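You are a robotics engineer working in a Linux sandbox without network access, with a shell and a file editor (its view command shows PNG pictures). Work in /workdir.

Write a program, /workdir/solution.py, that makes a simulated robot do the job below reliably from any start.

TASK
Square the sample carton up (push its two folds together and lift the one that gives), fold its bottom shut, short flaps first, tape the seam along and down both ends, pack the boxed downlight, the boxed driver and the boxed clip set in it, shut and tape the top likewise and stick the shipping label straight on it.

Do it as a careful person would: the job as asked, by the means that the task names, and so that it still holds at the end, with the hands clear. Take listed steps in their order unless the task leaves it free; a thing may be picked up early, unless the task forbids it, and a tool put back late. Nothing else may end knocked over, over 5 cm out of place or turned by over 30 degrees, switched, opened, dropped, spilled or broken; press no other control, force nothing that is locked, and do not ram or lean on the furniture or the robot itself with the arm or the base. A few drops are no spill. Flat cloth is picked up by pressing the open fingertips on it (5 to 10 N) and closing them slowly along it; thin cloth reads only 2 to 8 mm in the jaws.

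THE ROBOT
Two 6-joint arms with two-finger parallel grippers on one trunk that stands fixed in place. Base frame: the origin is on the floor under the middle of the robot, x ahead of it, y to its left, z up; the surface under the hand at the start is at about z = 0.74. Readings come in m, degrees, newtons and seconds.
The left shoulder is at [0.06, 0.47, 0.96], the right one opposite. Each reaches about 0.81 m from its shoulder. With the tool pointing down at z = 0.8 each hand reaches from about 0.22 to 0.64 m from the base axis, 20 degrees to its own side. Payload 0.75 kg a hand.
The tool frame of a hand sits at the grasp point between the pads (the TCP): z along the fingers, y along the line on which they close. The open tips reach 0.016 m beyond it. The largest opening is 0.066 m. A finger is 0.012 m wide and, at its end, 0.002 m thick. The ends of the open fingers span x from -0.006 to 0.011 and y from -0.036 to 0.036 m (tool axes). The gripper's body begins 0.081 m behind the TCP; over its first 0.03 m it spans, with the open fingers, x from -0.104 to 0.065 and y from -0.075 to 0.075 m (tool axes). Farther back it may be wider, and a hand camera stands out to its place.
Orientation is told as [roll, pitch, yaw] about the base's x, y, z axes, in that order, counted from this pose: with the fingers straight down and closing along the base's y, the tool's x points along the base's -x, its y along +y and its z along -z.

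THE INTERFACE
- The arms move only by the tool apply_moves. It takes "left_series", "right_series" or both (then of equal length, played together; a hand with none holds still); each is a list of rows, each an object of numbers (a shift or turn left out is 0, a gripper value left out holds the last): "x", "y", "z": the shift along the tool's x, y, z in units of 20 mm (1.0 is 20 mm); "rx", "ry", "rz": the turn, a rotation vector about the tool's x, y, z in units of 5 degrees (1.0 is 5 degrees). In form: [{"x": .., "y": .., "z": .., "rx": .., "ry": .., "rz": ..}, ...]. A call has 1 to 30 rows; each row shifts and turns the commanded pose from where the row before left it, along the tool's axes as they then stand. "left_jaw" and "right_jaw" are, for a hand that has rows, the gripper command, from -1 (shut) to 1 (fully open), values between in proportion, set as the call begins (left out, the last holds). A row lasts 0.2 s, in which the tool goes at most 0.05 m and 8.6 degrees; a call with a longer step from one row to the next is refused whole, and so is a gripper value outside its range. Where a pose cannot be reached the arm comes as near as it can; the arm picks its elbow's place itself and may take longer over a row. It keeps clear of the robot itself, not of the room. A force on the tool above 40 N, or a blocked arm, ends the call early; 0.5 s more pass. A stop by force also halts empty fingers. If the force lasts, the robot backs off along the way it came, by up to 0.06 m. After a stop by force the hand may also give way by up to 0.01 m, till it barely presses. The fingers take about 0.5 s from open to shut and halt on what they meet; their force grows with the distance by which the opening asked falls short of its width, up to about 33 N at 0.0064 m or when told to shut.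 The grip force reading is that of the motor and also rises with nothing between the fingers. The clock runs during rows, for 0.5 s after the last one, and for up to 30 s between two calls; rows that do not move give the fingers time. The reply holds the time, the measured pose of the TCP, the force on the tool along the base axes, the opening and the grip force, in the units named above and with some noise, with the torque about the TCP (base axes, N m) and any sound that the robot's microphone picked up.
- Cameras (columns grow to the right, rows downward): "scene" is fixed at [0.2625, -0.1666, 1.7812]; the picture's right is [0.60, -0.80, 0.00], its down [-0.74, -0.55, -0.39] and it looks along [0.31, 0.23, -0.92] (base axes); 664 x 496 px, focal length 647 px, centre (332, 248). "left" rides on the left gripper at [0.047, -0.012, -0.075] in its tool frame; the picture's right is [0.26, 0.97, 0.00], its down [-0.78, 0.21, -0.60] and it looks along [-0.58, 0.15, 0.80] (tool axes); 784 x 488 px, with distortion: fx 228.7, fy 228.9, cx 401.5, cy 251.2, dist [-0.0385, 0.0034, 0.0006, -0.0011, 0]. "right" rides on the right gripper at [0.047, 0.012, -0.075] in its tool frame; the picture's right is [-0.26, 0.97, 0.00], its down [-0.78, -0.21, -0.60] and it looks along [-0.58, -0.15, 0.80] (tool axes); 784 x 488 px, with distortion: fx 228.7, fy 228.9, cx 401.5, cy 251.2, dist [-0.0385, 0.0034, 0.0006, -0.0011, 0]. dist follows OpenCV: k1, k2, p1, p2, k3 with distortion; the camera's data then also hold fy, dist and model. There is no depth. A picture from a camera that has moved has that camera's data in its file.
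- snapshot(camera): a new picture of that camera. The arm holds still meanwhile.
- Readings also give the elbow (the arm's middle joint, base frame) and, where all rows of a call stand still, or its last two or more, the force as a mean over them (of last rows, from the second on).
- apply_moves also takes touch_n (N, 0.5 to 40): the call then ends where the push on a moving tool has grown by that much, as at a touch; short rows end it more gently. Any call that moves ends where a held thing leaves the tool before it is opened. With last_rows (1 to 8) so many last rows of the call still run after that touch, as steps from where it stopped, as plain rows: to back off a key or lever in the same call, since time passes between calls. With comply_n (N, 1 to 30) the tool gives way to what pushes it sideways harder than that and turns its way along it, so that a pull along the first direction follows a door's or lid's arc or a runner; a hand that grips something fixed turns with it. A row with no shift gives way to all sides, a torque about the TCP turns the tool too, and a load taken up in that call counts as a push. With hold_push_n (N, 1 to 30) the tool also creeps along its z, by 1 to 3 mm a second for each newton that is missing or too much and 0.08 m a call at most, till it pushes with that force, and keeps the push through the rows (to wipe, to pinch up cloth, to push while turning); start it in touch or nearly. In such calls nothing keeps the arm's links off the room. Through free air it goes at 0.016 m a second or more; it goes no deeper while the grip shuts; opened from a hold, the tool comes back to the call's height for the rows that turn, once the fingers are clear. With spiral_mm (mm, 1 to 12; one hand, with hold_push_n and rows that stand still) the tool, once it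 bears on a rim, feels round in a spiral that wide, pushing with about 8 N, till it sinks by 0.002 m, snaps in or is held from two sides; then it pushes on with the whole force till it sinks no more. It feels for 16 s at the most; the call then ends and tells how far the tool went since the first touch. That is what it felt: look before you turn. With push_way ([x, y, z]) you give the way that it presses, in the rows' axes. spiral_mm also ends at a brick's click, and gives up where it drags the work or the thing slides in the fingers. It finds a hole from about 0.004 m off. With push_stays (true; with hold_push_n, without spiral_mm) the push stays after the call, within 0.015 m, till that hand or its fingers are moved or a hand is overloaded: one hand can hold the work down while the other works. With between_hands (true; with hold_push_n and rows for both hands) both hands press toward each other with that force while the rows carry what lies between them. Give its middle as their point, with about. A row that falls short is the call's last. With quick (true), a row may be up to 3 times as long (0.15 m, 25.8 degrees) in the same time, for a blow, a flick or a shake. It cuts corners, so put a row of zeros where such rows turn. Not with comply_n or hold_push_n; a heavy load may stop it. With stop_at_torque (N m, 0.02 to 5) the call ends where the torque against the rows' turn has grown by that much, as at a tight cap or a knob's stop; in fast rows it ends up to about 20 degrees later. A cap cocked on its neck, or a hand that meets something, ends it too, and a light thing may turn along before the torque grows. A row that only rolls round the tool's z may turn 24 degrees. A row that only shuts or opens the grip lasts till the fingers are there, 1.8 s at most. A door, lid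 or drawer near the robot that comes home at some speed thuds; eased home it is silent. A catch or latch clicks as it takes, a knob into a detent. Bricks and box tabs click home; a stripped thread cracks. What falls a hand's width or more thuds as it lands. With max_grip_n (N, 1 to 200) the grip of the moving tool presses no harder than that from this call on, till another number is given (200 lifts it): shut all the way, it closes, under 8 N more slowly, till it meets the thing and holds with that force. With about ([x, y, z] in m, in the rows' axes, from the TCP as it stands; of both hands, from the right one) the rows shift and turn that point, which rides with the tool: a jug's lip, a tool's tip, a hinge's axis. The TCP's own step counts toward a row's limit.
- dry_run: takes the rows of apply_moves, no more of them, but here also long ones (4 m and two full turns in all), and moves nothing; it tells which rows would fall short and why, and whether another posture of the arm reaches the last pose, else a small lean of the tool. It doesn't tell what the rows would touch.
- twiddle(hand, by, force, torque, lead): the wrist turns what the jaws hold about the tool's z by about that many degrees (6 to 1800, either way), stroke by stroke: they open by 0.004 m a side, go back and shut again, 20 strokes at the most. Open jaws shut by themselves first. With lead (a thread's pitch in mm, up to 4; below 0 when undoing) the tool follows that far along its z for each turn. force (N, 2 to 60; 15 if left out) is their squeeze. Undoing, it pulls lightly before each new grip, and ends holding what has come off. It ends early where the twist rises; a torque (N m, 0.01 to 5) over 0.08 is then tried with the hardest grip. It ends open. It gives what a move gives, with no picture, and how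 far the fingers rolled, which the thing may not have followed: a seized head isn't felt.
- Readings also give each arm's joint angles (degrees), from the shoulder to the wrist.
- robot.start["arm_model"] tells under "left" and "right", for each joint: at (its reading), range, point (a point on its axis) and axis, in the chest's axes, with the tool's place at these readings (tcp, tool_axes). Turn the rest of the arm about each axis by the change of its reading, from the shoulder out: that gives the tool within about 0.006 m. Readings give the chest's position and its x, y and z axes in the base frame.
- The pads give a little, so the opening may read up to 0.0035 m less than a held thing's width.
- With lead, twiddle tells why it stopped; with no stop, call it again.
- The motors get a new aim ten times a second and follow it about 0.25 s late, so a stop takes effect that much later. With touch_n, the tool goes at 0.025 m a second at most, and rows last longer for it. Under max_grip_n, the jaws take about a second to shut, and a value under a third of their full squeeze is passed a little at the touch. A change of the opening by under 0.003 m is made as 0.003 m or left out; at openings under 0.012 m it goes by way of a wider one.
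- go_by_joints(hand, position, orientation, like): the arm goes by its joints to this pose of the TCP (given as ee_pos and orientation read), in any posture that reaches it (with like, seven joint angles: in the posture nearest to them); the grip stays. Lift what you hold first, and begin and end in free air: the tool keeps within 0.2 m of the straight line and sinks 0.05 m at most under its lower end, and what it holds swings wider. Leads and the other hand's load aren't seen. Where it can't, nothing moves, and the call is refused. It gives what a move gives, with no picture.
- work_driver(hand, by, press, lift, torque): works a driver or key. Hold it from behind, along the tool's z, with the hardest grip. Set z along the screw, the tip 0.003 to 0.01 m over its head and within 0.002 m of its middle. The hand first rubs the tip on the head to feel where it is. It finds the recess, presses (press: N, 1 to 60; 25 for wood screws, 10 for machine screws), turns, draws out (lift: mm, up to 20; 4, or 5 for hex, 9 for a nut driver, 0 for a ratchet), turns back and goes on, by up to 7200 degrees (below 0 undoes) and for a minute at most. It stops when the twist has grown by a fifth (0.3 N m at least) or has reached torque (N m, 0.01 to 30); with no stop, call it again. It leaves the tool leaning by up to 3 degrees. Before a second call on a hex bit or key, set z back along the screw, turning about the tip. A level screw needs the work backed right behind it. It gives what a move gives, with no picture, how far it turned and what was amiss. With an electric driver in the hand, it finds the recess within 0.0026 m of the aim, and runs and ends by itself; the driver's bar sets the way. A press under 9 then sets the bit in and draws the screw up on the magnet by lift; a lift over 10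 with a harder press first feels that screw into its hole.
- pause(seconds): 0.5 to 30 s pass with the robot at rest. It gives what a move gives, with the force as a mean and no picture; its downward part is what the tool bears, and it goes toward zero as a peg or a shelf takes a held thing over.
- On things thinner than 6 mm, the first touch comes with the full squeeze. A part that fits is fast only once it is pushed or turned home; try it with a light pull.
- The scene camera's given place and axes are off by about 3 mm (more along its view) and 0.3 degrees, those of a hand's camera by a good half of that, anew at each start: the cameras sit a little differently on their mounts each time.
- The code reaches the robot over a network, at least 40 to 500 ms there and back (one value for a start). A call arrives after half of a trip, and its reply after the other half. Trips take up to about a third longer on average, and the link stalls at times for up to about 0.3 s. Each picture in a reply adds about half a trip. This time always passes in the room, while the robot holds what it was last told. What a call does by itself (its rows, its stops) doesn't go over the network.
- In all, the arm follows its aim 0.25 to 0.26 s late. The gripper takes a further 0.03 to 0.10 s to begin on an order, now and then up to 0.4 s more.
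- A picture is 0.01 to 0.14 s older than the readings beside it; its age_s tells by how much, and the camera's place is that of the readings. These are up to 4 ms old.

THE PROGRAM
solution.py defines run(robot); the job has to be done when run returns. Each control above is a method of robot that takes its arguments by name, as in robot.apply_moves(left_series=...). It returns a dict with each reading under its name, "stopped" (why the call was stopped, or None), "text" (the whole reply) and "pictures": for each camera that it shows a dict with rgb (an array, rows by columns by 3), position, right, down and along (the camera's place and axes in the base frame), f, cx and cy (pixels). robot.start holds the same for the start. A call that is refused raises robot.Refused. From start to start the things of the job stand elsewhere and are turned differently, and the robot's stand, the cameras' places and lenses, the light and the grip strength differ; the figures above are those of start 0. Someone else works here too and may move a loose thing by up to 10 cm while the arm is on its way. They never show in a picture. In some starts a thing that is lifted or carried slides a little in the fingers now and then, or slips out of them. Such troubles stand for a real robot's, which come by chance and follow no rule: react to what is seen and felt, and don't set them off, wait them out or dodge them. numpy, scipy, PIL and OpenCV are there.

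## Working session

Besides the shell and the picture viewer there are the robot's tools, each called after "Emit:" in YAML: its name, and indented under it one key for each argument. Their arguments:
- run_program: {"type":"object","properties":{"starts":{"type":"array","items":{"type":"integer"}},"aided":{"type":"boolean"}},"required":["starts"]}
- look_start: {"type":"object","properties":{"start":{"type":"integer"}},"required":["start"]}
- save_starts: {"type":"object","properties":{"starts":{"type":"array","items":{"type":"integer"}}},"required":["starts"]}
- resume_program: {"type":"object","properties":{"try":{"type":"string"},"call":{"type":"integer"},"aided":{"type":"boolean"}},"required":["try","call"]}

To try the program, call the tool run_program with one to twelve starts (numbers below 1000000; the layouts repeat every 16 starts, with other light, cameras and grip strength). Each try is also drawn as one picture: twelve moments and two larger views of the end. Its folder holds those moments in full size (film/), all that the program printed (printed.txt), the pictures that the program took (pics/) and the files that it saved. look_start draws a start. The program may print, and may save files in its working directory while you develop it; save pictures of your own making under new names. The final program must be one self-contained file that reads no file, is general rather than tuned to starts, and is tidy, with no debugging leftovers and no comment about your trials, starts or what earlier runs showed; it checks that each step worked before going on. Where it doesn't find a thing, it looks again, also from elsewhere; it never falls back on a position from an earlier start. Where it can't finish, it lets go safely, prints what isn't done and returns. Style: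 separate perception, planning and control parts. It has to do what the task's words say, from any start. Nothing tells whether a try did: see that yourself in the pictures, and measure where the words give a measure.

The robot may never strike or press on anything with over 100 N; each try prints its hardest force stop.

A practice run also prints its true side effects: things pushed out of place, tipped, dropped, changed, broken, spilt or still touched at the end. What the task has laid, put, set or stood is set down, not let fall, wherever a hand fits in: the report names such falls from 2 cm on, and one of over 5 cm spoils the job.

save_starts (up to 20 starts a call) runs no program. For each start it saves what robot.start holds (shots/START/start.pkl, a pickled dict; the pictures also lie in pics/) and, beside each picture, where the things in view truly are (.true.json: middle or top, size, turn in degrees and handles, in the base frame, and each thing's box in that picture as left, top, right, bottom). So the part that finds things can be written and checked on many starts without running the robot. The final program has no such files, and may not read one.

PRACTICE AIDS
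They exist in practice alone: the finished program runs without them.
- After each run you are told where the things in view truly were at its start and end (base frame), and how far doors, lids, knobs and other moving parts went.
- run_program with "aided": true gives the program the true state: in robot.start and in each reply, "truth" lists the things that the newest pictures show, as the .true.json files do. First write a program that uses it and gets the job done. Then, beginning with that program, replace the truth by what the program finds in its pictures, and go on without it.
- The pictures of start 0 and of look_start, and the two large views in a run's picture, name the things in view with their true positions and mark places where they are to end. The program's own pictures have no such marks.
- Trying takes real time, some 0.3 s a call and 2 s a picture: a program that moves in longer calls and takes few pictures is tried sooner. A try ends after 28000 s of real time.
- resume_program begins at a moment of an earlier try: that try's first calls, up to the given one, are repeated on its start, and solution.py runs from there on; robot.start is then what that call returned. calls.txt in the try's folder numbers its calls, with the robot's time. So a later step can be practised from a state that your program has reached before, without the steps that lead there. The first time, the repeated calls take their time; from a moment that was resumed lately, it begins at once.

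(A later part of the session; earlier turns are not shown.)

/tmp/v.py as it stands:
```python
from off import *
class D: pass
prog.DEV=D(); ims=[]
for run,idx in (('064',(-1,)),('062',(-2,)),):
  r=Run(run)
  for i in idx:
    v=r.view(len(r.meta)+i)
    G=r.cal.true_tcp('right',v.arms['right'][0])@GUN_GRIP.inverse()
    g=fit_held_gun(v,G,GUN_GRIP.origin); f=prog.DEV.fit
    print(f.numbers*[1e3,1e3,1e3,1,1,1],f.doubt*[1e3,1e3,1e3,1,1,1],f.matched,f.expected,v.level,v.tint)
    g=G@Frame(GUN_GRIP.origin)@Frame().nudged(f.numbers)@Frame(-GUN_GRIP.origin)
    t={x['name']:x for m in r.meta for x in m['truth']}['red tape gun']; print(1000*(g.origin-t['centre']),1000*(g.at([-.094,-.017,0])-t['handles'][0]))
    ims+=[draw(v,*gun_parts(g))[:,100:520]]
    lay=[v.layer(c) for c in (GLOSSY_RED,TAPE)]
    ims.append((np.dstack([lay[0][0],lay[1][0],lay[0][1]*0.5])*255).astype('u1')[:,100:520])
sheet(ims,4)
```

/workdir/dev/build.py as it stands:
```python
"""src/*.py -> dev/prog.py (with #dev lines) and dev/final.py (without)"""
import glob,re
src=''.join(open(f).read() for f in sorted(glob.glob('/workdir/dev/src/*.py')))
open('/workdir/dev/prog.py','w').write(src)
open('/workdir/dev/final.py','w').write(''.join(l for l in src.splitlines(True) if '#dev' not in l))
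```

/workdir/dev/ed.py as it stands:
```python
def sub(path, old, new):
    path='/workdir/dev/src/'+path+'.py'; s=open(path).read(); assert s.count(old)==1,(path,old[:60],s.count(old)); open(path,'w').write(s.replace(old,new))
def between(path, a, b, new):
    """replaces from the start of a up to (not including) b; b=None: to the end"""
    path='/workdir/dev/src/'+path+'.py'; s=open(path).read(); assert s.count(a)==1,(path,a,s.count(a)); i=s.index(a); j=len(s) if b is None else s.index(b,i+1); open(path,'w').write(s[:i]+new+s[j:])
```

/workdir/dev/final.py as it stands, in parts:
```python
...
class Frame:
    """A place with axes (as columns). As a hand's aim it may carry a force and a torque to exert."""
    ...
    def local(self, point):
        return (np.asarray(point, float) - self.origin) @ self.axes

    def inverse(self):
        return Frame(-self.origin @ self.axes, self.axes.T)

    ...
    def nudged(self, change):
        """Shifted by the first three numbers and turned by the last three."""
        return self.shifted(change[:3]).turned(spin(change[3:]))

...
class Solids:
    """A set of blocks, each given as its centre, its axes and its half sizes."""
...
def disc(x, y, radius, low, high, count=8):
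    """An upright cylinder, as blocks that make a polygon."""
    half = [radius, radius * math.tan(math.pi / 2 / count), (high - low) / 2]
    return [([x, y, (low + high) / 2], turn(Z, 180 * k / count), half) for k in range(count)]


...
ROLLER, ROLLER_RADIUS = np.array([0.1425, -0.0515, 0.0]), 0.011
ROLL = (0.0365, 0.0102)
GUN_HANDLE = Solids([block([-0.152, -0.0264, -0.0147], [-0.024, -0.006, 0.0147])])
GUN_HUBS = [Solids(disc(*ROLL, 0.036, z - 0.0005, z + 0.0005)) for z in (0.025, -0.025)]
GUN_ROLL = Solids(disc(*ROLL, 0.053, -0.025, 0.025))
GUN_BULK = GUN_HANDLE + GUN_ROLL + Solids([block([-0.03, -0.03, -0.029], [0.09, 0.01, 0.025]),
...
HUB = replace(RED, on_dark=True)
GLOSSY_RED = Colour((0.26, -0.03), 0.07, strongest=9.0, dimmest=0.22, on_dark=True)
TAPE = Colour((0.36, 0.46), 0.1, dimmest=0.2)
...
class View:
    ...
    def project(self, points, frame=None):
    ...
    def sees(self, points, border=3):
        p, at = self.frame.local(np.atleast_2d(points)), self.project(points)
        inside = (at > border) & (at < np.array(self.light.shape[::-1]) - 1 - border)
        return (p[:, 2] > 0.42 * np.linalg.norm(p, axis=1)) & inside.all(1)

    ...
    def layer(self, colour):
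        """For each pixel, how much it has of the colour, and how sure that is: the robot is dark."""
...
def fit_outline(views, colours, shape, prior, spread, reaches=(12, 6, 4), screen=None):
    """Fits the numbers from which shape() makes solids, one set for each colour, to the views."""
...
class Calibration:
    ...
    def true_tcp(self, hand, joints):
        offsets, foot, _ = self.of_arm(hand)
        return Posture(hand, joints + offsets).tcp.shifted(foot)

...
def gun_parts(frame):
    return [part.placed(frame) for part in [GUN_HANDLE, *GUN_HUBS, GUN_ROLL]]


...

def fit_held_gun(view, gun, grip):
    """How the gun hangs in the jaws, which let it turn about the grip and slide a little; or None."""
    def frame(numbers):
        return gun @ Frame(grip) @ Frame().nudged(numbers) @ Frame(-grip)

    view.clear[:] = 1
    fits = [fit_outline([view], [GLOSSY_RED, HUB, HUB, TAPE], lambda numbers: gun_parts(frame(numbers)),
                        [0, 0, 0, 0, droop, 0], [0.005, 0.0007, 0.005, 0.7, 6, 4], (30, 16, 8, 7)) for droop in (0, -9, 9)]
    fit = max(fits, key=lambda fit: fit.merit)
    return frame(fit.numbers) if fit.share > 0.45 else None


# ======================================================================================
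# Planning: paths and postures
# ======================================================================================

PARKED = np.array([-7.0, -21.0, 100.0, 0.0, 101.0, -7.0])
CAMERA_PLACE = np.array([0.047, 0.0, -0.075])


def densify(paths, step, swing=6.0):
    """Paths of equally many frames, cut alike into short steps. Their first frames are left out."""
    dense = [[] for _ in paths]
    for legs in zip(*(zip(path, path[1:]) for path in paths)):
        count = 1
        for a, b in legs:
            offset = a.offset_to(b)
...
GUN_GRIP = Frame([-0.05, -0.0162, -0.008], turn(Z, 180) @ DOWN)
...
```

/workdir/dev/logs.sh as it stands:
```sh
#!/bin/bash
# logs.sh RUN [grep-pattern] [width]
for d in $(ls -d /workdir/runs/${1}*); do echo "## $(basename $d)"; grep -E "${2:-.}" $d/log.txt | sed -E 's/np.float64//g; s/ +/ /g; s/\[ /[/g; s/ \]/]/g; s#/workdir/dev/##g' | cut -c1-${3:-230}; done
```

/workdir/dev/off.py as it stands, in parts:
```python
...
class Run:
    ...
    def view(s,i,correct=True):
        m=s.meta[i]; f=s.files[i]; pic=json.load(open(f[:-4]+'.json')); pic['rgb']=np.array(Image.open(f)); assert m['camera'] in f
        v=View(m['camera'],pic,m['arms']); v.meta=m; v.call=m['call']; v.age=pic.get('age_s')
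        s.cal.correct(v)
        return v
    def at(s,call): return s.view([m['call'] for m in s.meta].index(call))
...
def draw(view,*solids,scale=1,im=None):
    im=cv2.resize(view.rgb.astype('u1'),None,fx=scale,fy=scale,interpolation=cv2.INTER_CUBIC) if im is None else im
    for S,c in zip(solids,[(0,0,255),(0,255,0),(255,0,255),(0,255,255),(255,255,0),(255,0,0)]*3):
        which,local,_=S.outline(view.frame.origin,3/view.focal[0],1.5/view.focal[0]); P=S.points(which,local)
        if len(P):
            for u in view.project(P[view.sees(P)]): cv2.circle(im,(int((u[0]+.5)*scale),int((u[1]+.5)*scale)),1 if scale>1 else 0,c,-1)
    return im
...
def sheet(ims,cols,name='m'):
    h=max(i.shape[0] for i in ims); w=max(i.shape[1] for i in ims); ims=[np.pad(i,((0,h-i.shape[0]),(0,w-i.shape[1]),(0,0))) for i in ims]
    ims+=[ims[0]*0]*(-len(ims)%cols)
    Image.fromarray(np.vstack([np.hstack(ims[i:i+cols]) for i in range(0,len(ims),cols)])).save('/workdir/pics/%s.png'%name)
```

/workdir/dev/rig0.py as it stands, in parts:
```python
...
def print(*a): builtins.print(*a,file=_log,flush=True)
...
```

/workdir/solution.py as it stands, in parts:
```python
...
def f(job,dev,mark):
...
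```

```bash
cd /workdir; cat dev/src/40_planning.py dev/src/42_plan_room.py dev/src/44_plan_carton.py dev/src/46_plan_flaps.py dev/src/47_plan_tape.py
```

```text
# ======================================================================================
# Planning: paths and postures
# ======================================================================================

PARKED = np.array([-7.0, -21.0, 100.0, 0.0, 101.0, -7.0])
CAMERA_PLACE = np.array([0.047, 0.0, -0.075])


def densify(paths, step, swing=6.0):
    """Paths of equally many frames, cut alike into short steps. Their first frames are left out."""
    dense = [[] for _ in paths]
    for legs in zip(*(zip(path, path[1:]) for path in paths)):
        count = 1
        for a, b in legs:
            offset = a.offset_to(b)
            count = max(count, math.ceil(max(norm(offset[:3]) / step, norm(offset[3:]) / swing,
                                             norm(b.push - a.push) / 3, norm(b.twist - a.twist) / 0.2) - 1e-6))
        for frames, (a, b) in zip(dense, legs):
            frames += [a.blend(b, k / count) for k in range(1, count + 1)]
    return dense


def trace(hand, joints, tcps, margin=1.0):
    """The joint angles with which an arm follows closely spaced poses without a leap."""
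    course = []
    for tcp in tcps:
        steps = [wrap(solution - joints) for solution in joint_solutions(hand, tcp)]
        if not steps:
            raise OutOfReach(f"the {hand} arm is too short to reach {np.round(tcp.origin, 2)}")
        step = min(steps, key=norm)
        joints = joints + step
        if joint_margin(joints) < margin or np.abs(step).max() > 60:
            raise OutOfReach(f"the {hand} arm's joints cannot follow at {np.round(tcp.origin, 2)}: {joints.round()}")
        course.append(joints)
    return course


def peering(eye, target, side):
    """The fingertip's frame with which the hand's camera, standing out to one side, sees the target."""
    axes = axes_along(np.asarray(target) - eye, level(side)) @ turn(Y, 12)
    return Frame(eye - axes @ CAMERA_PLACE, axes) @ FINGERTIP


def calibration_tour(hand, target):
    """Poses that look at the target from many sides and with many turns of the wrist."""
    s = SIDE[hand]
    y = max(s * target[1], -0.06)
    stops = [(0.30, 0.42, 1.08, 30), (0.44, 0.34, 1.05, 75), (0.44, 0.12, 1.10, 110), (0.28, 0.10, 1.09, 60),
             (0.22, 0.26, 1.06, 0), (0.34, 0.13, 1.08, -30), (0.48, 0.30, 1.09, -75), (0.30, 0.18, 1.12, -130),
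             (0.40, 0.44, 1.08, -110)]
    return [peering(np.array([x, s * (y + aside), z]), target, 180 + s * roll) for x, aside, z, roll in stops]


# ======================================================================================
# Planning: room on the table, and grips on the boxes
# ======================================================================================

OPEN_HAND = hand_solids(WIDEST).skin(0.015)
SLAB = Solids([block([-0.2, -0.7, 0.0], [0.17, 0.7, 0.835])])


@dataclass
class Scene:
    """What is known of the table and of the things beside the carton."""
    front: float
    left: float
    leaflet: Frame
    label: Frame
    gun: Frame
    boxes: dict

    def fixtures(self):
        return SLAB + LEAFLET.placed(self.leaflet) + (FEEDER + LABEL).placed(self.label)

    def obstacles(self, but=None):
        solids = self.fixtures() if but == "gun" else self.fixtures() + GUN_BULK.placed(self.gun)
        for name, box in self.boxes.items():
            if name != but:
                solids = solids + box.solids()
        return solids


def choose_work_place(scene):
    """Where both arms can work on the upright carton, clear of the table's edge and of the feeder."""
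    x = max(0.385, scene.front + 0.13)
    feeder = (FEEDER + LABEL).placed(scene.label)
    for y in np.arange(-0.04, 0.021, 0.01):
        if feeder.distance(np.array([[x, y, TABLE + 0.07]]) - 0.15 * level(SEAM))[0] > 0.04:
            break
    return np.array([x, y])


def choose_flat_place(scene, work):
    """Where the flat carton is to lie, with room for a hand between its right fold and the tape gun."""
    gun = GUN_BULK.placed(scene.gun)
    for y in np.arange(-0.09, 0.1, 0.01):
        place = np.array([work[0], y, 90.0])
        skin = flat_carton(*place).solids().skin(0.04)
        fold = np.array([[work[0], y - (LENGTH + WIDTH) / 2, TABLE + 0.03]])
        if gun.distance(fold)[0] > 0.065 and (gun + scene.fixtures()).distance(skin).min() > 0.015:
            break
    return place


def plan_slide(scene, start, goal):
    """Places (x, y, yaw) by way of which the flat carton slides to its goal and touches the least."""
    obstacles, body = scene.obstacles(), flat_carton(0, 0, 0).solids().skin(0.04)

    def course(aside, turned):
        via = np.r_[(start[:2] + goal[:2]) / 2 + aside, start[2] + turned * (goal[2] - start[2])]
        return [a + (b - a) * share for a, b in ((start, via), (via, goal)) for share in np.linspace(0.2, 1, 5)]

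    def merit(choice):
        room = [obstacles.distance(standing(*p[:2], 0, p[2]).at(body)).min() for p in course(*choice)]
        return np.minimum(room, 0.015).sum() - 0.02 * norm(choice[0]) - 0.001 * abs(choice[1] - 0.5)

    asides = [np.array(aside) for aside in itertools.product((0, -0.03), (0, 0.03, 0.06))]
    return course(*max(itertools.product(asides, (0.5, 0.0, 1.0)), key=merit))


def choose_packing_place(scene):
    """Where the left hand reaches all of the open carton's floor."""
    return np.array([max(0.36, scene.front + 0.09), 0.03])


def work_zone(scene, flat_places):
    """The space low over the table that the carton and the left hand need."""
    work, packing = choose_work_place(scene), choose_packing_place(scene)
    blocks = disc(*work, 0.19, TABLE, TABLE + 0.1)
    blocks += [(np.r_[place[:2], TABLE], turn(Z, place[2]), [0.215, 0.145, 0.1]) for place in flat_places]
    for (x, y), wide, far in ((packing, 0.15, 0.13), (packing, 0.04, 0.26), (flat_places[-1][:2], 0.05, 0.35)):
        blocks.append(block([x - wide, y, TABLE], [x + wide, y + far, TABLE + 0.1]))
    return Solids(blocks)


def box_grip(size, back, pitch=0.0, roll=0.0, skew=0.0, along=0.0):
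    """A frame for the fingertips in a box's own frame. The hand leans toward +x by the pitch."""
    axes = turn(Z, skew) @ turn(X, roll) @ turn(Y, pitch) @ turn(Z, 180 * back) @ DOWN
    height = max(size[2] - 0.024, 0.005 + WIDEST / 2 * abs(sin(roll)) + 0.007 * abs(sin(pitch)))
    centred = -math.tan(math.radians(roll)) * (height - size[2] * 0.65)
    return Frame([along * size[0] - 0.008 * sin(pitch), centred, height - size[2] / 2], axes)


def grip_choices(size):
    """Grips on a box that leave the open fingers some room, the plainest first."""
    choices = itertools.product((False, True), (0, 15, -15, 30, -30, 42, -42), (0, 10, -10, 20, -20),
                                (0, 12, -12, 24, -24), (0, 0.15, -0.15, 0.3, -0.3))
    for back, pitch, roll, skew, along in sorted(choices, key=lambda c: np.abs(c[1:]) @ [1, 3, 2, 150]):
        span = (size[1] * cos(roll) + 0.014 * abs(sin(skew))) / cos(skew) + (size[2] - 0.01) * abs(sin(roll))
        if span < WIDEST - 0.004:
            yield box_grip(size, back, pitch, roll, skew, along)


def hover_over(tips):
    return tips.shifted(0.035 * Z - 0.05 * tips.axes[:, 2])


def within_reach(hand, tips, margin=3.0):
    """Whether the hand can put its fingertips there with its wrist bent the usual way."""
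    solutions = joint_solutions(hand, tips @ FINGERTIP.inverse())
    return bool(solutions) and joint_margin(solutions[0]) > margin and solutions[0][4] > 10


def can_work_at(hand, tips, obstacles):
    """Whether the open hand can come down to these fingertips without touching anything else."""
    if not (within_reach(hand, tips) and within_reach(hand, hover_over(tips))):
        return False
    skin = (tips @ FINGERTIP.inverse()).at(OPEN_HAND)
    return skin[:, 2].min() > TABLE + 0.001 and obstacles.distance(skin).min() > 0.005


def is_handy(box, obstacles):
    """Whether the left hand can take the box from straight above."""
    return any(can_work_at("left", box.frame @ box_grip(box.size, back), obstacles) for back in (False, True))


def storage_places(scene, name, zone):
    """Handy places for a box outside the work zone with room for fingers beside it, the nearest first."""
    box, obstacles = scene.boxes[name], scene.obstacles(but=name)
    spots = itertools.product(np.arange(0.24, 0.62, 0.02), np.arange(0.22, 0.47, 0.02), (0, 150, 120, 90, 30))
    for x, y, yaw in sorted(spots, key=lambda s: norm(box.frame.origin[:2] - s[:2]) + 0.0005 * abs(wrap(s[2], 180))):
        spot = lying_box(box.size, x, y, box.frame.yaw + wrap(yaw - box.frame.yaw, 180))
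        skin = spot.solids().skin(0.03)
        if (skin[:, 0].min() > scene.front + 0.015 and skin[:, 1].max() < scene.left - 0.012
                and zone.distance(skin).min() > 0.008 and obstacles.distance(skin).min() > 0.03
                and is_handy(spot, obstacles)):
            yield spot


def plan_transfer(hand, box, spots, obstacles):
    """A grip with which the hand can take the box, and the first of the spots where it can then set it."""
    grips = (grip for grip in grip_choices(box.size) if can_work_at(hand, box.frame @ grip, obstacles))
    grips = list(itertools.islice(grips, 6))
    for spot in itertools.islice(spots, 40) if grips else ():
        for grip in grips:
            end = spot.frame @ aligned(grip)
            if can_work_at(hand, end, obstacles) and can_carry(hand, box.frame @ grip, end):
                return grip, spot
    return None


def aligned(grip):
    """A grip as it is once the jaws have closed and have turned the box square to themselves."""
    across = grip.axes[:, 1] * math.copysign(1, grip.axes[1, 1])
    return Frame(grip.origin * [1, 0, 1], spin(np.degrees(cross(across, Y))) @ grip.axes)


def plan_drawing_in(box, obstacles):
    """For a box too far off to grip: one finger of the open left hand on its top, and where to draw it."""
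    toward = unit((shoulder("left") - box.frame.origin) * [1, 1, 0])
    for lean, back in itertools.product((10, 15, 20, 25), (0, 180)):
        axes = turn(Z, bearing(toward) - 90) @ turn(X, -lean) @ turn(Z, back) @ DOWN
        finger = box.frame.at(Z * box.size[2] / 2)
        tips = Frame(finger + WIDEST / 2 * (toward * cos(lean) - Z * sin(lean)), axes, -7 * Z)
        if can_work_at("left", tips, obstacles):
            return tips, 0.07 * toward
    return None


def can_carry(hand, start, end):
    """Whether the hand can go from above one place to above another without running into a joint's stop."""
    path = [hover_over(tips) @ FINGERTIP.inverse() for tips in (start, end)]
    try:
        trace(hand, joint_solutions(hand, path[0])[0], densify([path], 0.05, 12)[0], 2.5)
    except OutOfReach:
        return False
    return True


# ======================================================================================
# Planning: squaring the carton up and turning it over
# ======================================================================================

SEAM = 152.0
OVERBENT = 135.0
STRADDLE = 0.05


def at_fold(y, z, lean, push=(0, 0)):
    """Fingertips in a lying carton's ground frame, leaning to the right, pushing along y and z."""
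    return Frame([0, y, z], turn(X, lean) @ DOWN, [0, *push])


def raised_fold(corner):
    """The y and z of the crease that rises as the carton opens."""
    return -LENGTH / 2 - WIDTH * cos(corner), BOARD + WIDTH * sin(corner)


def beside_fold(corner, force):
    """The shut right fingertips beside the rising fold, which bears on the finger's flank."""
    y, z = raised_fold(corner)
    depth, lean = np.interp(corner, (20, 40, 60, 80), (0.002, 0.006, 0.011, 0.014)), np.interp(corner, (20, 60), (8, 0))
    y -= BOARD * sin(corner) + 0.002 + depth * math.tan(math.radians(20 - lean))
    return at_fold(y, z + BOARD - depth, lean, (force, 0))


def astride_fold(corner, clear, push=(0, 0)):
    """The open right fingertips astride the raised fold: one on the end wall, one this far above the top."""
    y, z = raised_fold(corner)
    lean = min(45, 90 - corner / 2)
    drop = STRADDLE * sin(lean) - BOARD - clear
    inward = min(drop - 1.4 * BOARD, (drop * cos(corner) - BOARD) / sin(corner))
    return at_fold(y + inward + STRADDLE / 2 * cos(lean), z - drop + STRADDLE / 2 * sin(lean), lean, push)


def stopper(corner, force, gap=0.0):
    """The left fingertips planted on the table at the fold that stays down, leaning away from the rising wall."""
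    return at_fold(LENGTH / 2 + 0.004 + gap, 0.001, np.interp(corner, (30, 70), (-29, -43)), (-force, -4))


def plan_opening():
    """Both hands' paths, in the ground frame, that push the folds together and lift the one that gives."""
    left, right = LENGTH / 2 + 0.003, -LENGTH / 2 - WIDTH - 0.003
    near = [(at_fold(left + 0.012, z, -29), at_fold(right - 0.012, z, 8)) for z in (0.16, 0.02)]
    near.append((at_fold(left + 0.008, 0.005, -29), at_fold(right - 0.008, 0.006, 8)))
    lift = [(at_fold(left, 0.003, -29, (-1, 0)), at_fold(right, 0.005, 8, (1, 0))),
            (stopper(0, 3), at_fold(right, 0.005, 8, (3, 0))),
            (stopper(0, 8), at_fold(right, 0.005, 8, (8, 0))),
            (stopper(0, 11), at_fold(right + 0.002, 0.04, 8, (11, 1))),
            (stopper(0, 23), at_fold(right + 0.002, 0.04, 8, (23, 2)))]
    lift += [(stopper(corner, force), beside_fold(corner, force))
             for corner, force in ((20, 18), (30, 12), (40, 9), (50, 8), (60, 7), (70, 6), (82, 4))]
    lower = [(stopper(corner, 1), beside_fold(corner, 0)) for corner in (70, 60, 50, 40, 30, 20)]
    return near, lift, lower + [(at_fold(left + 0.02, z, -29), at_fold(right - 0.005, z + 0.06, 8)) for z in (0.01, 0.12)]


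def plan_straddling(corner):
    """Both hands' paths that take the half open carton by its raised fold and bring it up to square."""
    aside = astride_fold(corner, 0.013).shifted(-0.045 * Y)
    near = [(stopper(corner, 0, 0.012).pushing().shifted(Z * up), aside.shifted(Z * rise))
            for up, rise in ((0.2, 0.12), (0.006, 0.0))]
    lift = [(stopper(corner, 0, 0.002), astride_fold(corner, 0.013))]
    return near, lift + [(stopper(c, 3), astride_fold(c, 0.008, (3.5, 1))) for c in np.linspace(corner + 3, 87, 7)]


def plan_overbend():
    """The right hand's path that bends the carton past square, and the one that lets it come back.

    It presses down while it pushes, so that the table holds the carton once the left hand has left.
    """
    there = [astride_fold(corner, 0, push) for corner, push in (
        (95, (3, -13)), (103, (2, -11)), (111, (1, -9)), (119, (1, -8)), (127, (1, -7)), (OVERBENT, (3, -11)))]
    back = [astride_fold(corner, 0, (0, -1)) for corner in (127, 119, 111, 103, 95)]
    away = astride_fold(84, 0.012)
    return there, back + [away, away.shifted(0.03 * (Z - Y)), away.shifted(0.12 * Z - 0.05 * Y)]


@dataclass
class Tumble:
    """Turning the carton over between two hands that press on opposite walls.

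    The grips are given in a level frame whose y runs along the axis, toward the left hand. The left
    hand's open fingers turn the carton; the right hand's shut ones are a pivot.
    """
    start: Frame
    end: Frame
    span: float
    angle: float
    rolls: tuple
    lift: float
    force: float

    def pose(self, hand, where, share, lean, gap=0.0, force=0.0):
        s = SIDE[hand]
        roll = self.rolls[0] + share * self.angle if hand == "left" else self.rolls[1]
        axes = turn(X, s * lean) @ turn(Y, roll) @ axes_along(-s * Y, -Z)
        return where @ Frame(s * (self.span / 2 + gap) * Y, axes, -s * force * Y)

    def paths(self, hand):
        """The way in, the squeeze, the turn in the air, and the way out."""
        high = [frame.shifted(Z * (self.lift - frame.origin[2])) for frame in (self.start, self.end)]
        way_in = [self.pose(hand, self.start.shifted(Z * (1.06 - self.start.origin[2])), 0, 7, 0.07),
                  self.pose(hand, self.start, 0, 7, 0.04), self.pose(hand, self.start, 0, 7, 0.012)]
        squeeze = [self.pose(hand, self.start, 0, 7, 0, force) for force in (0.0, self.force)]
        turning = [self.pose(hand, high[0].blend(high[1], share), share, 0, 0, self.force)
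                   for share in np.linspace(0, 1, 13)]
        turning += [self.pose(hand, self.end.shifted(Z * up), 1, 7, 0, self.force) for up in (0.012, 0.0)]
        way_out = [self.pose(hand, self.end, 1, 7, gap) for gap in (0.0, 0.04)]
        way_out.append(self.pose(hand, self.end.shifted(Z * (1.06 - self.end.origin[2])), 1, 7, 0.09))
        return way_in, squeeze, turning, way_out


def plan_standing_up(carton, work):
    """The lying carton's near end goes up. The hands press on its end walls, a little above their middle."""
    above = 0.04
    start = standing(*carton.frame.at(above * Y), carton.frame.yaw - 90)
    end = standing(work[0] + above, work[1], TABLE + LONG_HINGE + FLAP, 0)
    return Tumble(start, end, LENGTH + 2 * BOARD, 90, (-90, 15), TABLE + 0.2, 13.0)


def plan_flip(carton, goal):
    """The carton is turned upside down about its width. The hands press near its centre of gravity."""
    start = standing(*carton.frame.at(-0.015 * Z), carton.frame.yaw - 180)
    end = standing(*goal.frame.at(0.015 * Z), goal.frame.yaw - 180)
    return Tumble(start, end, WIDTH + 2 * BOARD, 180, (-180, 0), TABLE + 0.215, 9.0)


# ======================================================================================
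# Planning: the flaps. All frames are given in the upright carton's own frame.
# ======================================================================================

FLAP_SPRING = (0.2, 0.2, 0.4, 0.4)


def on_flap(flap, angle, axes, reach, along=0.0, gap=0.0):
    """Fingertips on the outer face of an upper flap, this far from its crease; in touch they bear its spring."""
    middle, out, _, height = Carton(Frame()).walls()[flap]
    way, face = Z * cos(angle) - out * sin(angle), out * cos(angle) + Z * sin(angle)
    force = 0.0 if gap else FLAP_SPRING[flap] * np.interp(angle, (0, 10, 50, 90), (0.2, 1, 1, 0.8)) / reach
    return Frame(middle + Z * height + reach * way + (BOARD + 0.002 + gap) * face + along * cross(Z, out), axes, -force * face)


def plan_short_flap(hand, most):
    """A hand's paths to its short flap, to fold it this far, and away. It leans clear of the far long flap."""
    s = SIDE[hand]

    def tips(angle, gap=0.0):
        axes = turn(X, -20) @ turn(Y, s * np.interp(angle, (0, 130), (55, 0))) @ turn(Z, -90) @ DOWN
        return on_flap(HANDS.index(hand), angle, axes, 0.05, -s * 0.035, gap)

    near = [tips(0, 0.04).shifted(0.09 * Z), tips(0, 0.02)]
    away = [tips(angle, 0.001) for angle in np.arange(most - 10, 65, -10)] + [tips(70, 0.09)]
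    return near, [tips(angle) for angle in np.r_[np.arange(0, most, 10), most]], away


def flap_pinch(up=0.0):
    """The right fingertips round the long flap on the +y side."""
    return Frame([-0.025, (WIDTH + BOARD) / 2, LONG_HINGE + FLAP - 0.036 + up], turn(Y, -20) @ DOWN)


SEAM_HOLD, HOLD_AT = leaning(0, 35, 180), 0.04


def on_long_flap(hand, angle, gap=0.0):
    """A hand on its long flap. The left one is open and pushes with its outer finger, so that the other
    finger passes over the flap's edge and ends on the right hand's flap."""
    if hand == "right":
        return on_flap(2, angle, leaning(98, 35, -SEAM), (WIDTH - WIDEST) / 2, 0.033 - HOLD_AT, gap)
    axes = turn(X, np.interp(angle, (40, 90), (45, 0))) @ SEAM_HOLD
    finger = on_flap(3, angle, axes, (WIDTH - WIDEST) / 2, HOLD_AT, gap)
    return (finger @ Frame(-WIDEST / 2 * Y)).pushing(finger.push)


def plan_long_flap(hand):
    """A hand's paths to its long flap and to fold it shut."""
    near = [on_long_flap(hand, 0, 0.03).shifted(0.09 * Z), on_long_flap(hand, 0, 0.015)]
    return near, [on_long_flap(hand, angle) for angle in range(0, 91, 10)]


def holding_seam(force):
    """The open left fingertips on both shut flaps."""
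    return Frame([HOLD_AT, 0, LID + 0.003], SEAM_HOLD, -force * Z)


# ======================================================================================
# Planning: the tape gun. While it is held, the right arm's tool is the gun's frame moved to its roller.
# ======================================================================================

GUN_GRIP = Frame([-0.05, -0.0162, -0.008], turn(Z, 180) @ DOWN)
GUN_WEIGHT, GUN_BALANCE = 4.5, np.array([0.02, -0.01, 0.0])
GUN_NOSE = np.array([0.147, -0.058, -GUN_HALF_WIDTH])
GUN_LEAN = 7.0
TAPE_TAIL = 0.05


def gun_grip(up=0.0):
    """The fingertips on the handle in the lying gun's frame. The lean keeps the forearm off its stop."""
    return GUN_GRIP.shifted(up * Z).turned(turn(X, GUN_LEAN + 50 * up)) @ FINGERTIP


def plan_gun_lift(gun):
    """The gun rolls up from its side with its nose on the table, so that it cannot sag in the jaws."""
    path = []
    for share in np.linspace(0, 1, 11):
        axes = turn(Z, -20 * share) @ gun.axes @ turn(Y, 35 * share) @ turn(X, GUN_LEAN + 58 * share)
        path.append(Frame(gun.at(GUN_NOSE) + min(0.012, 0.05 * share) * Z, axes) @ Frame(ROLLER - GUN_NOSE))
    return path


def rolling(x, z, slope, push=(0, 0)):
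    """The roller in the carton's frame, z above the shut flaps. The handle rises toward +x with the slope."""
    return Frame([x, 0, LID + z], turn(Z, 180) @ turn(Y, slope) @ np.column_stack([X, Z, -Y]), [push[0], 0, push[1]])


def pried(roller, angle):
    """The aim for a roller that the hand presses on by turning the gun about the grip."""
    grip = Frame(GUN_GRIP.origin - ROLLER)
    return (roller @ grip @ Frame(axes=turn(Z, angle)) @ grip.inverse()).pushing(roller.push)
```

```bash
cd /workdir; cat dev/off.py; ./py /tmp/v.py; dev/logs.sh 064 'G |in hand|EXC|Trouble' 260 | tail -12
```

```text
"""offline helpers: load the views of a run"""
import sys; sys.path.insert(0,'/workdir/dev')
from prog import *
import prog,pickle,glob,json,time,cmodel,os
from PIL import Image
np.set_printoptions(suppress=True,linewidth=220,precision=1)
def rundir(r): return sorted(glob.glob('/workdir/runs/%s*'%r))[-1] if not r.startswith('/') else r
class Run:
    def __init__(s,r):
        s.dir=rundir(r); d=pickle.load(open(s.dir+'/dev.pkl','rb')); s.job,s.meta,s.moves=d['job'],d['views'],d['moves']; s.cal=s.job.rig.calibration
        s.files=[f for f in sorted(glob.glob(s.dir+'/pics/*.png')) if not os.path.basename(f).startswith('000')][-len(s.meta):]
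    def view(s,i,correct=True):
        m=s.meta[i]; f=s.files[i]; pic=json.load(open(f[:-4]+'.json')); pic['rgb']=np.array(Image.open(f)); assert m['camera'] in f
        v=View(m['camera'],pic,m['arms']); v.meta=m; v.call=m['call']; v.age=pic.get('age_s')
        s.cal.correct(v)
        return v
    def at(s,call): return s.view([m['call'] for m in s.meta].index(call))
    def truth(s,upto=None):
        out={}
        for m in s.meta[:upto]: out.update({t['name']:t for t in m['truth'] or []})
        return out
def draw(view,*solids,scale=1,im=None):
    im=cv2.resize(view.rgb.astype('u1'),None,fx=scale,fy=scale,interpolation=cv2.INTER_CUBIC) if im is None else im
    for S,c in zip(solids,[(0,0,255),(0,255,0),(255,0,255),(0,255,255),(255,255,0),(255,0,0)]*3):
        which,local,_=S.outline(view.frame.origin,3/view.focal[0],1.5/view.focal[0]); P=S.points(which,local)
        if len(P):
            for u in view.project(P[view.sees(P)]): cv2.circle(im,(int((u[0]+.5)*scale),int((u[1]+.5)*scale)),1 if scale>1 else 0,c,-1)
    return im
def crop(view,im,point,w,h,scale=1):
    u=(view.project(point)[0]*scale).astype(int); im=np.pad(im,((h,h),(w,w),(0,0))); u=np.clip(u,0,np.array(im.shape[1::-1])-2*np.array([w,h]))+[w,h]
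    return im[u[1]-h//2:u[1]+h//2,u[0]-w//2:u[0]+w//2]
def sheet(ims,cols,name='m'):
    h=max(i.shape[0] for i in ims); w=max(i.shape[1] for i in ims); ims=[np.pad(i,((0,h-i.shape[0]),(0,w-i.shape[1]),(0,0))) for i in ims]
    ims+=[ims[0]*0]*(-len(ims)%cols)
    Image.fromarray(np.vstack([np.hstack(ims[i:i+cols]) for i in range(0,len(ims),cols)])).save('/workdir/pics/%s.png'%name)
[ 4.   0.2  6.8  0.3  6.1 -2.7] [0.2 0.2 0.4 0.4 0.3 0.2] 91 205 157.1397705078125 [0.  0.2]
[  2.1 -11.8  -2.3] [ 4.9 -3.1 -1.8]
[ 4.  -0.5 -7.5 -0.  -6.4  0.3] [0.2 0.2 0.3 0.3 0.2 0.1] 131 149 144.230712890625 [0.  0.2]
[ 6.6  0.8 -0.6] [6.6 0.6 0. ]
## 064_start11
251/579 G rolled true [-367 342 -172] est [-378 375 -161] aim [-378 375 -161] turn [-1.9 10.5 -1.3] F [-1 0 -3] tw 0.35 op 22.0 box [390 -41 876] 152 q [-25 24 119 -105 -74 -12]
254/582 EXC File "harness.py", line 87, in run
 raise Trouble("the tape gun is not to be seen in the hand")
prog.Trouble: the tape gun is not to be seen in the hand
```

View /workdir/pics/m.png

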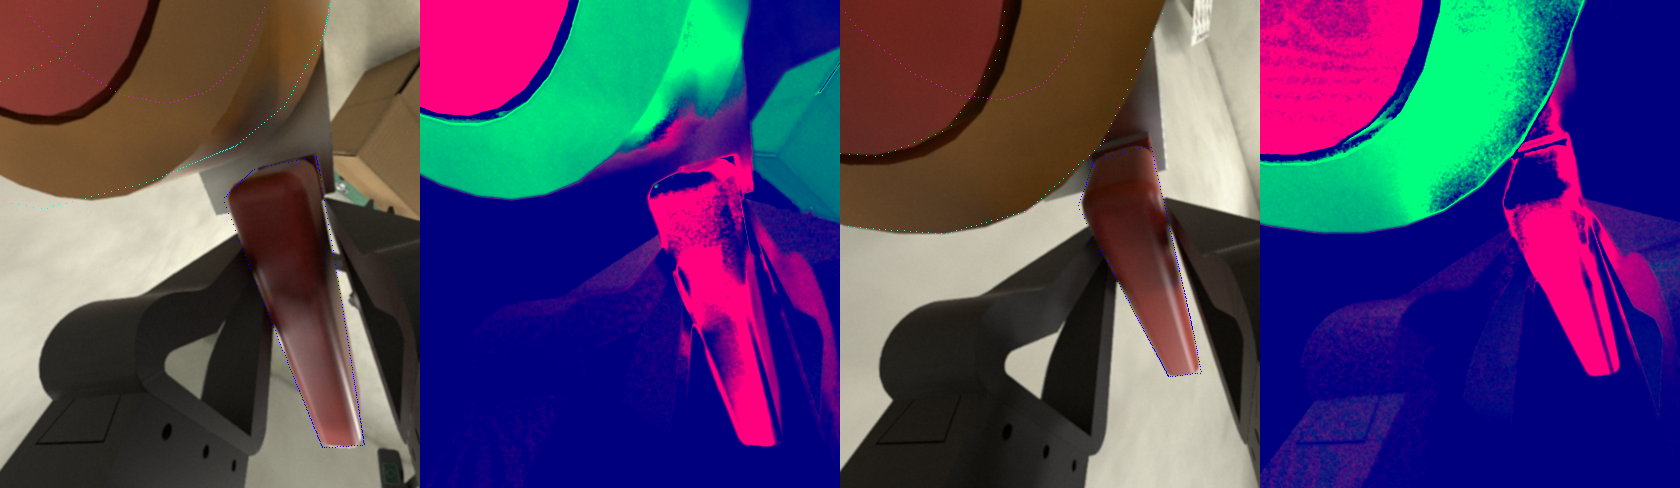

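```bash
cd /workdir; cat > /tmp/e.py <<'EOF'
from ed import *
between('30_perception','def fit_held_gun',None,'''def fit_held_gun(view, gun, grip):
    """How the gun hangs in the jaws, which let it turn about the grip and slide a little; or None.

    The face of the tape roll, right before the hand's camera, gives a first guess for the outline's fit.
    """
    def frame(numbers):
        return gun @ Frame(grip) @ Frame().nudged(np.array(numbers, float)) @ Frame(-grip)

    def agreement(numbers):
        eye, rays = frame(numbers).local(view.frame.origin), (face - view.frame.origin) @ frame(numbers).axes
        radius = np.hypot(*((eye + rays * (height - eye[2]) / rays[:, 2:])[:, :2] - ROLL).T)
        return hub[radius < HUB_RADIUS].sum() + tape[(radius > HUB_RADIUS + 0.002) & (radius < ROLL_RADIUS)].sum()

    view.clear[:] = 1
    height = math.copysign(TAPE_HALF, gun.local(view.frame.origin)[2])
    face = gun.at([[*(ROLL + np.array(spot)), height] for spot in itertools.product(np.arange(-0.08, 0.08, 0.002), repeat=2)])
    face = face[view.sees(face)]
    hub, tape = (2 * map_coordinates(view.layer(colour)[0], view.project(face).T[::-1]) - 1 for colour in (HUB, TAPE))
    guesses = [max(itertools.product(np.arange(-0.012, 0.013, 0.002), [0], [deeper], [0], np.arange(-24, 25, 1.5),
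                                     np.arange(-6, 7, 2)), key=agreement) for deeper in (0, -0.005, 0.005)]
    fit = max((fit_outline([view], [GLOSSY_RED, HUB, HUB, TAPE], lambda numbers: gun_parts(frame(numbers)), guess,
                           [0.005, 0.0007, 0.005, 0.7, 6, 4], (30, 16, 8, 7)) for guess in guesses),
              key=lambda fit: fit.merit)
    DEV.fit, DEV.guesses = fit, guesses  #dev
    return frame(fit.numbers) if fit.share > 0.45 else None
''')
sub('20_shapes','''ROLL = (0.0365, 0.0102)
''','''ROLL, ROLL_RADIUS, HUB_RADIUS, TAPE_HALF = (0.0365, 0.0102), 0.053, 0.036, 0.025
''')
sub('20_shapes','''[Solids(disc(*ROLL, 0.036, z - 0.0005, z + 0.0005)) for z in (0.025, -0.025)]''','''[Solids(disc(*ROLL, HUB_RADIUS, z - 0.0005, z + 0.0005, 12)) for z in (TAPE_HALF, -TAPE_HALF)]''')
sub('20_shapes','''Solids(disc(*ROLL, 0.053, -0.025, 0.025))''','''Solids(disc(*ROLL, ROLL_RADIUS, -TAPE_HALF, TAPE_HALF, 12))''')
EOF
./py /tmp/e.py; python3 dev/build.py
cat > /tmp/v.py <<'EOF'
from off import *
class D: pass
prog.DEV=D(); ims=[]
for run,idx in (('064',(-1,)),('062',(-2,)),):
  r=Run(run)
  for i in idx:
    v=r.view(len(r.meta)+i)
    G=r.cal.true_tcp('right',v.arms['right'][0])@GUN_GRIP.inverse()
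    t0=time.time(); g=fit_held_gun(v,G,GUN_GRIP.origin); f=prog.DEV.fit
    print(time.time()-t0,np.array(prog.DEV.guesses)*[1e3,1e3,1e3,1,1,1])
    print(f.numbers*[1e3,1e3,1e3,1,1,1],f.doubt*[1e3,1e3,1e3,1,1,1],f.matched,f.expected,v.level,v.tint)
    g=G@Frame(GUN_GRIP.origin)@Frame().nudged(f.numbers)@Frame(-GUN_GRIP.origin)
    t={x['name']:x for m in r.meta for x in m['truth']}['red tape gun']; print(1000*(g.origin-t['centre']),1000*(g.at([-.094,-.017,0])-t['handles'][0]))
    ims+=[draw(v,*gun_parts(g))[:,100:520]]
sheet(ims,4)
EOF
./py /tmp/v.py
```

```text
1.933772087097168 [[-2.   0.   0.   0.  16.5  2. ]
 [ 2.   0.  -5.   0.   7.5  0. ]
 [-2.   0.   5.   0.  18.   0. ]]
[-3.2  1.7  0.8 -0.5 16.9  0. ] [0.2 0.2 0.4 0.4 0.5 0.2] 105 218 157.1397705078125 [0.  0.2]
[ 4.4  6.2 -0.1] [ 1.4 -2.8  0.9]
1.8365800380706787 [[-2.   0.   0.   0.   4.5  2. ]
 [ 2.   0.  -5.   0.  -1.5  2. ]
 [-4.   0.   5.   0.  10.5  2. ]]
[ 3.8 -0.5 -7.5 -0.  -6.4  0.3] [0.2 0.2 0.3 0.3 0.2 0.1] 129 147 144.230712890625 [0.  0.2]
[ 6.7  0.8 -0.5] [6.6 0.6 0.2]
```

View /workdir/pics/m.png

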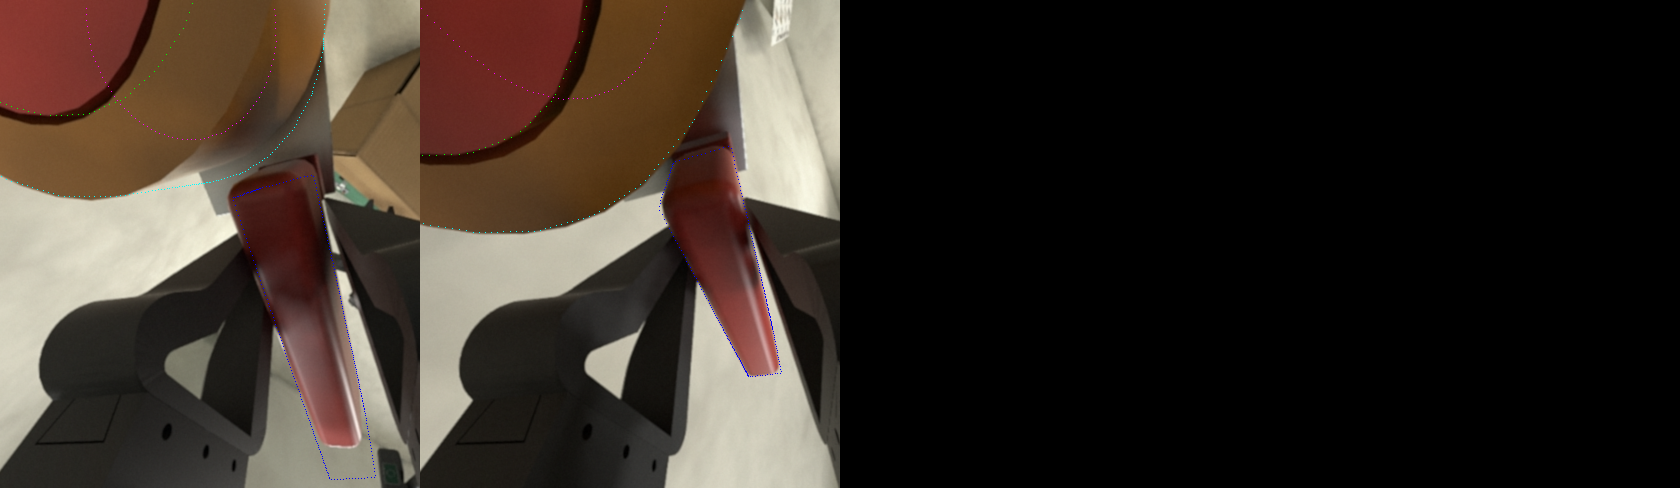

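```bash
cd /workdir; cat > /tmp/v2.py <<'EOF'
from off import *
ims=[]
for run in ('062','063','064'):
  r=Run(run); print(run,[(i,m['camera'],m['call'],round(m['arms']['right'][1]*1000)) for i,m in enumerate(r.meta)])
r=Run('064'); ims=[r.view(len(r.meta)-1).rgb]
r=Run('062'); ims+=[r.view(len(r.meta)-2).rgb]
sheet(ims,2)
EOF
./py /tmp/v2.py; grep -A12 'red tape gun' shots/11/pics/000_scene.true.json | head -40
```

```text
062 [(0, 'scene', 183, 0), (1, 'scene', 192, 0), (2, 'scene', 198, 2), (3, 'scene', 204, 39), (4, 'scene', 213, 0), (5, 'scene', 222, 0), (6, 'scene', 227, 66), (7, 'right', 228, 66), (8, 'scene', 236, 37), (9, 'scene', 239, 37), (10, 'right', 240, 37), (11, 'scene', 244, 22), (12, 'right', 245, 22), (13, 'left', 246, 22)]
063 [(0, 'scene', 227, 66), (1, 'right', 228, 66), (2, 'scene', 233, 22), (3, 'scene', 236, 22), (4, 'scene', 239, 22), (5, 'scene', 242, 22), (6, 'scene', 245, 22), (7, 'scene', 248, 22), (8, 'scene', 253, 66), (9, 'right', 254, 66), (10, 'scene', 259, 23), (11, 'scene', 262, 22), (12, 'scene', 265, 22), (13, 'scene', 268, 22), (14, 'scene', 271, 22), (15, 'scene', 274, 22), (16, 'scene', 279, 66), (17, 'right', 280, 66), (18, 'scene', 288, 28), (19, 'scene', 291, 27), (20, 'scene', 294, 22), (21, 'scene', 297, 22), (22, 'scene', 300, 22), (23, 'scene', 303, 22), (24, 'scene', 308, 66), (25, 'right', 309, 66), (26, 'scene', 317, 23), (27, 'scene', 320, 23), (28, 'scene', 323, 22), (29, 'scene', 326, 22), (30, 'scene', 329, 22), (31, 'scene', 332, 22)]
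064 [(0, 'scene', 184, 0), (1, 'scene', 193, 0), (2, 'scene', 202, 2), (3, 'scene', 208, 40), (4, 'scene', 217, 0), (5, 'scene', 220, 0), (6, 'scene', 223, 0), (7, 'scene', 226, 0), (8, 'scene', 229, 0), (9, 'scene', 236, 0), (10, 'scene', 241, 66), (11, 'right', 242, 66), (12, 'scene', 251, 22), (13, 'right', 254, 22)]
{"time_s": 0.0, "things": [{"name": "sample carton", "centre": [0.378, 0.009, 0.742], "size": [0.24, 0.101, 0.004], "yaw": -102.0, "tilt": 0, "foot_top_z": [0.74, 0.743]}, {"name": "boxed downlight", "centre": [0.495, 0.324, 0.761], "size": [0.165, 0.055, 0.042], "yaw": -60.0, "tilt": 0, "foot_top_z": [0.74, 0.782], "box": [133, 281, 202, 378]}, {"name": "sample carton inside", "top": [0.334, 0.018, 0.828], "size": [0.228, 0.158], "yaw": -102.0}, {"name": "boxed driver", "centre": [0.305, 0.422, 0.756], "size": [0.12, 0.046, 0.032], "yaw": 6.0, "tilt": 0, "foot_top_z": [0.74, 0.772], "box": [143, 419, 174, 469]}, {"name": "boxed clip set", "centre": [0.321, 0.292, 0.755], "size": [0.075, 0.05, 0.03], "yaw": -37.0, "tilt": 0, "foot_top_z": [0.74, 0.77], "box": [226, 385, 263, 432]}, {"name": "shipping label", "centre": [0.66, -0.255, 0.815], "size": [0.076, 0.114, 0.0], "yaw": -91.0, "tilt": 0, "foot_top_z": [0.814, 0.816], "box": [380, 46, 449, 113]}, {"name": "sample carton back wall", "centre": [0.343, -0.158, 0.752], "moves": "turns", "axis": [-0.98, 0.21, 0.0], "pivot": [0.318, -0.275, 0.75], "now": 178.0, "shut_open": [90.0, 0.0], "box": [388, 213, 538, 309]}, {"name": "sample carton back bottom flap", "centre": [0.251, -0.138, 0.752], "handles": [[0.209, -0.169, 0.752]], "moves": "turns", "axis": [-0.21, -0.98, 0.0], "pivot": [0.293, -0.147, 0.752], "now": 0.0, "shut_open": [90.0, 0.0], "box": [412, 264, 557, 355]}, {"name": "sample carton left wall",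 "centre": [0.385, 0.043, 0.749], "moves": "turns", "axis": [-0.98, 0.21, 0.0], "pivot": [0.367, -0.04, 0.75], "now": 2.0, "shut_open": [90.0, 0.0], "box": [297, 257, 409, 340]}, {"name": "sample carton back top flap", "centre": [0.434, -0.177, 0.752], "handles": [[0.468, -0.184, 0.752]], "moves": "turns", "axis": [0.21, 0.98, 0.0], "pivot": [0.392, -0.168, 0.752], "now": 0.0, "shut_open": [90.0, 0.0], "box": [373, 190, 511, 254]}, {"name": "sample carton front bottom flap", "centre": [0.286, 0.028, 0.742], "handles": [[0.26, 0.073, 0.742]], "moves": "turns", "axis": [0.21, 0.98, 0.0], "pivot": [0.328, 0.019, 0.742], "now": 0.0, "shut_open": [90.0, 0.0], "box": [324, 309, 464, 390]}, {"name": "sample carton left bottom flap", "centre": [0.297, 0.062, 0.749], "handles": [[0.257, 0.042, 0.75]], "moves": "turns", "axis": [-0.21, -0.98, 0.03], "pivot": [0.339, 0.053, 0.749], "now": 0.0, "shut_open": [90.0, 0.0], "box": [317, 307, 426, 387]}, {"name": "sample carton front top flap", "centre": [0.469, -0.011, 0.742], "handles": [[0.503, -0.018, 0.742]], "moves": "turns", "axis": [-0.21, -0.98, 0.0], "pivot": [0.427, -0.002, 0.742], "now": 0.0, "shut_open": [90.0, 0.0], "box": [284, 213, 390, 283]}, {"name": "sample carton left top flap", "centre": [0.473, 0.024, 0.749], "handles": [[0.507, 0.017, 0.749]], "moves": "turns", "axis": [0.21, 0.98, -0.03], "pivot": [0.431, 0.033, 0.749], "now": 0.0, "shut_open": [90.0, 0.0], "box": [284, 214, 388, 288]}, {"name": "leaflet", "centre": [0.727, 0.136, 0.873], "size": [0.42, 0.193, 0.265], "yaw": -86.0, "tilt": 0, "foot_top_z": [0.74, 1.005], "box": [35, 0, 335, 273]}, {"name": "red tape gun", "centre": [0.428, -0.428, 0.769], "size": [0.307, 0.125, 0.058], "yaw": -16.0, "tilt": 0, "foot_top_z": [0.74, 0.798], "handles": [[0.334, -0.419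, 0.769]], "box": [515, 60, 605, 221]}]}
```

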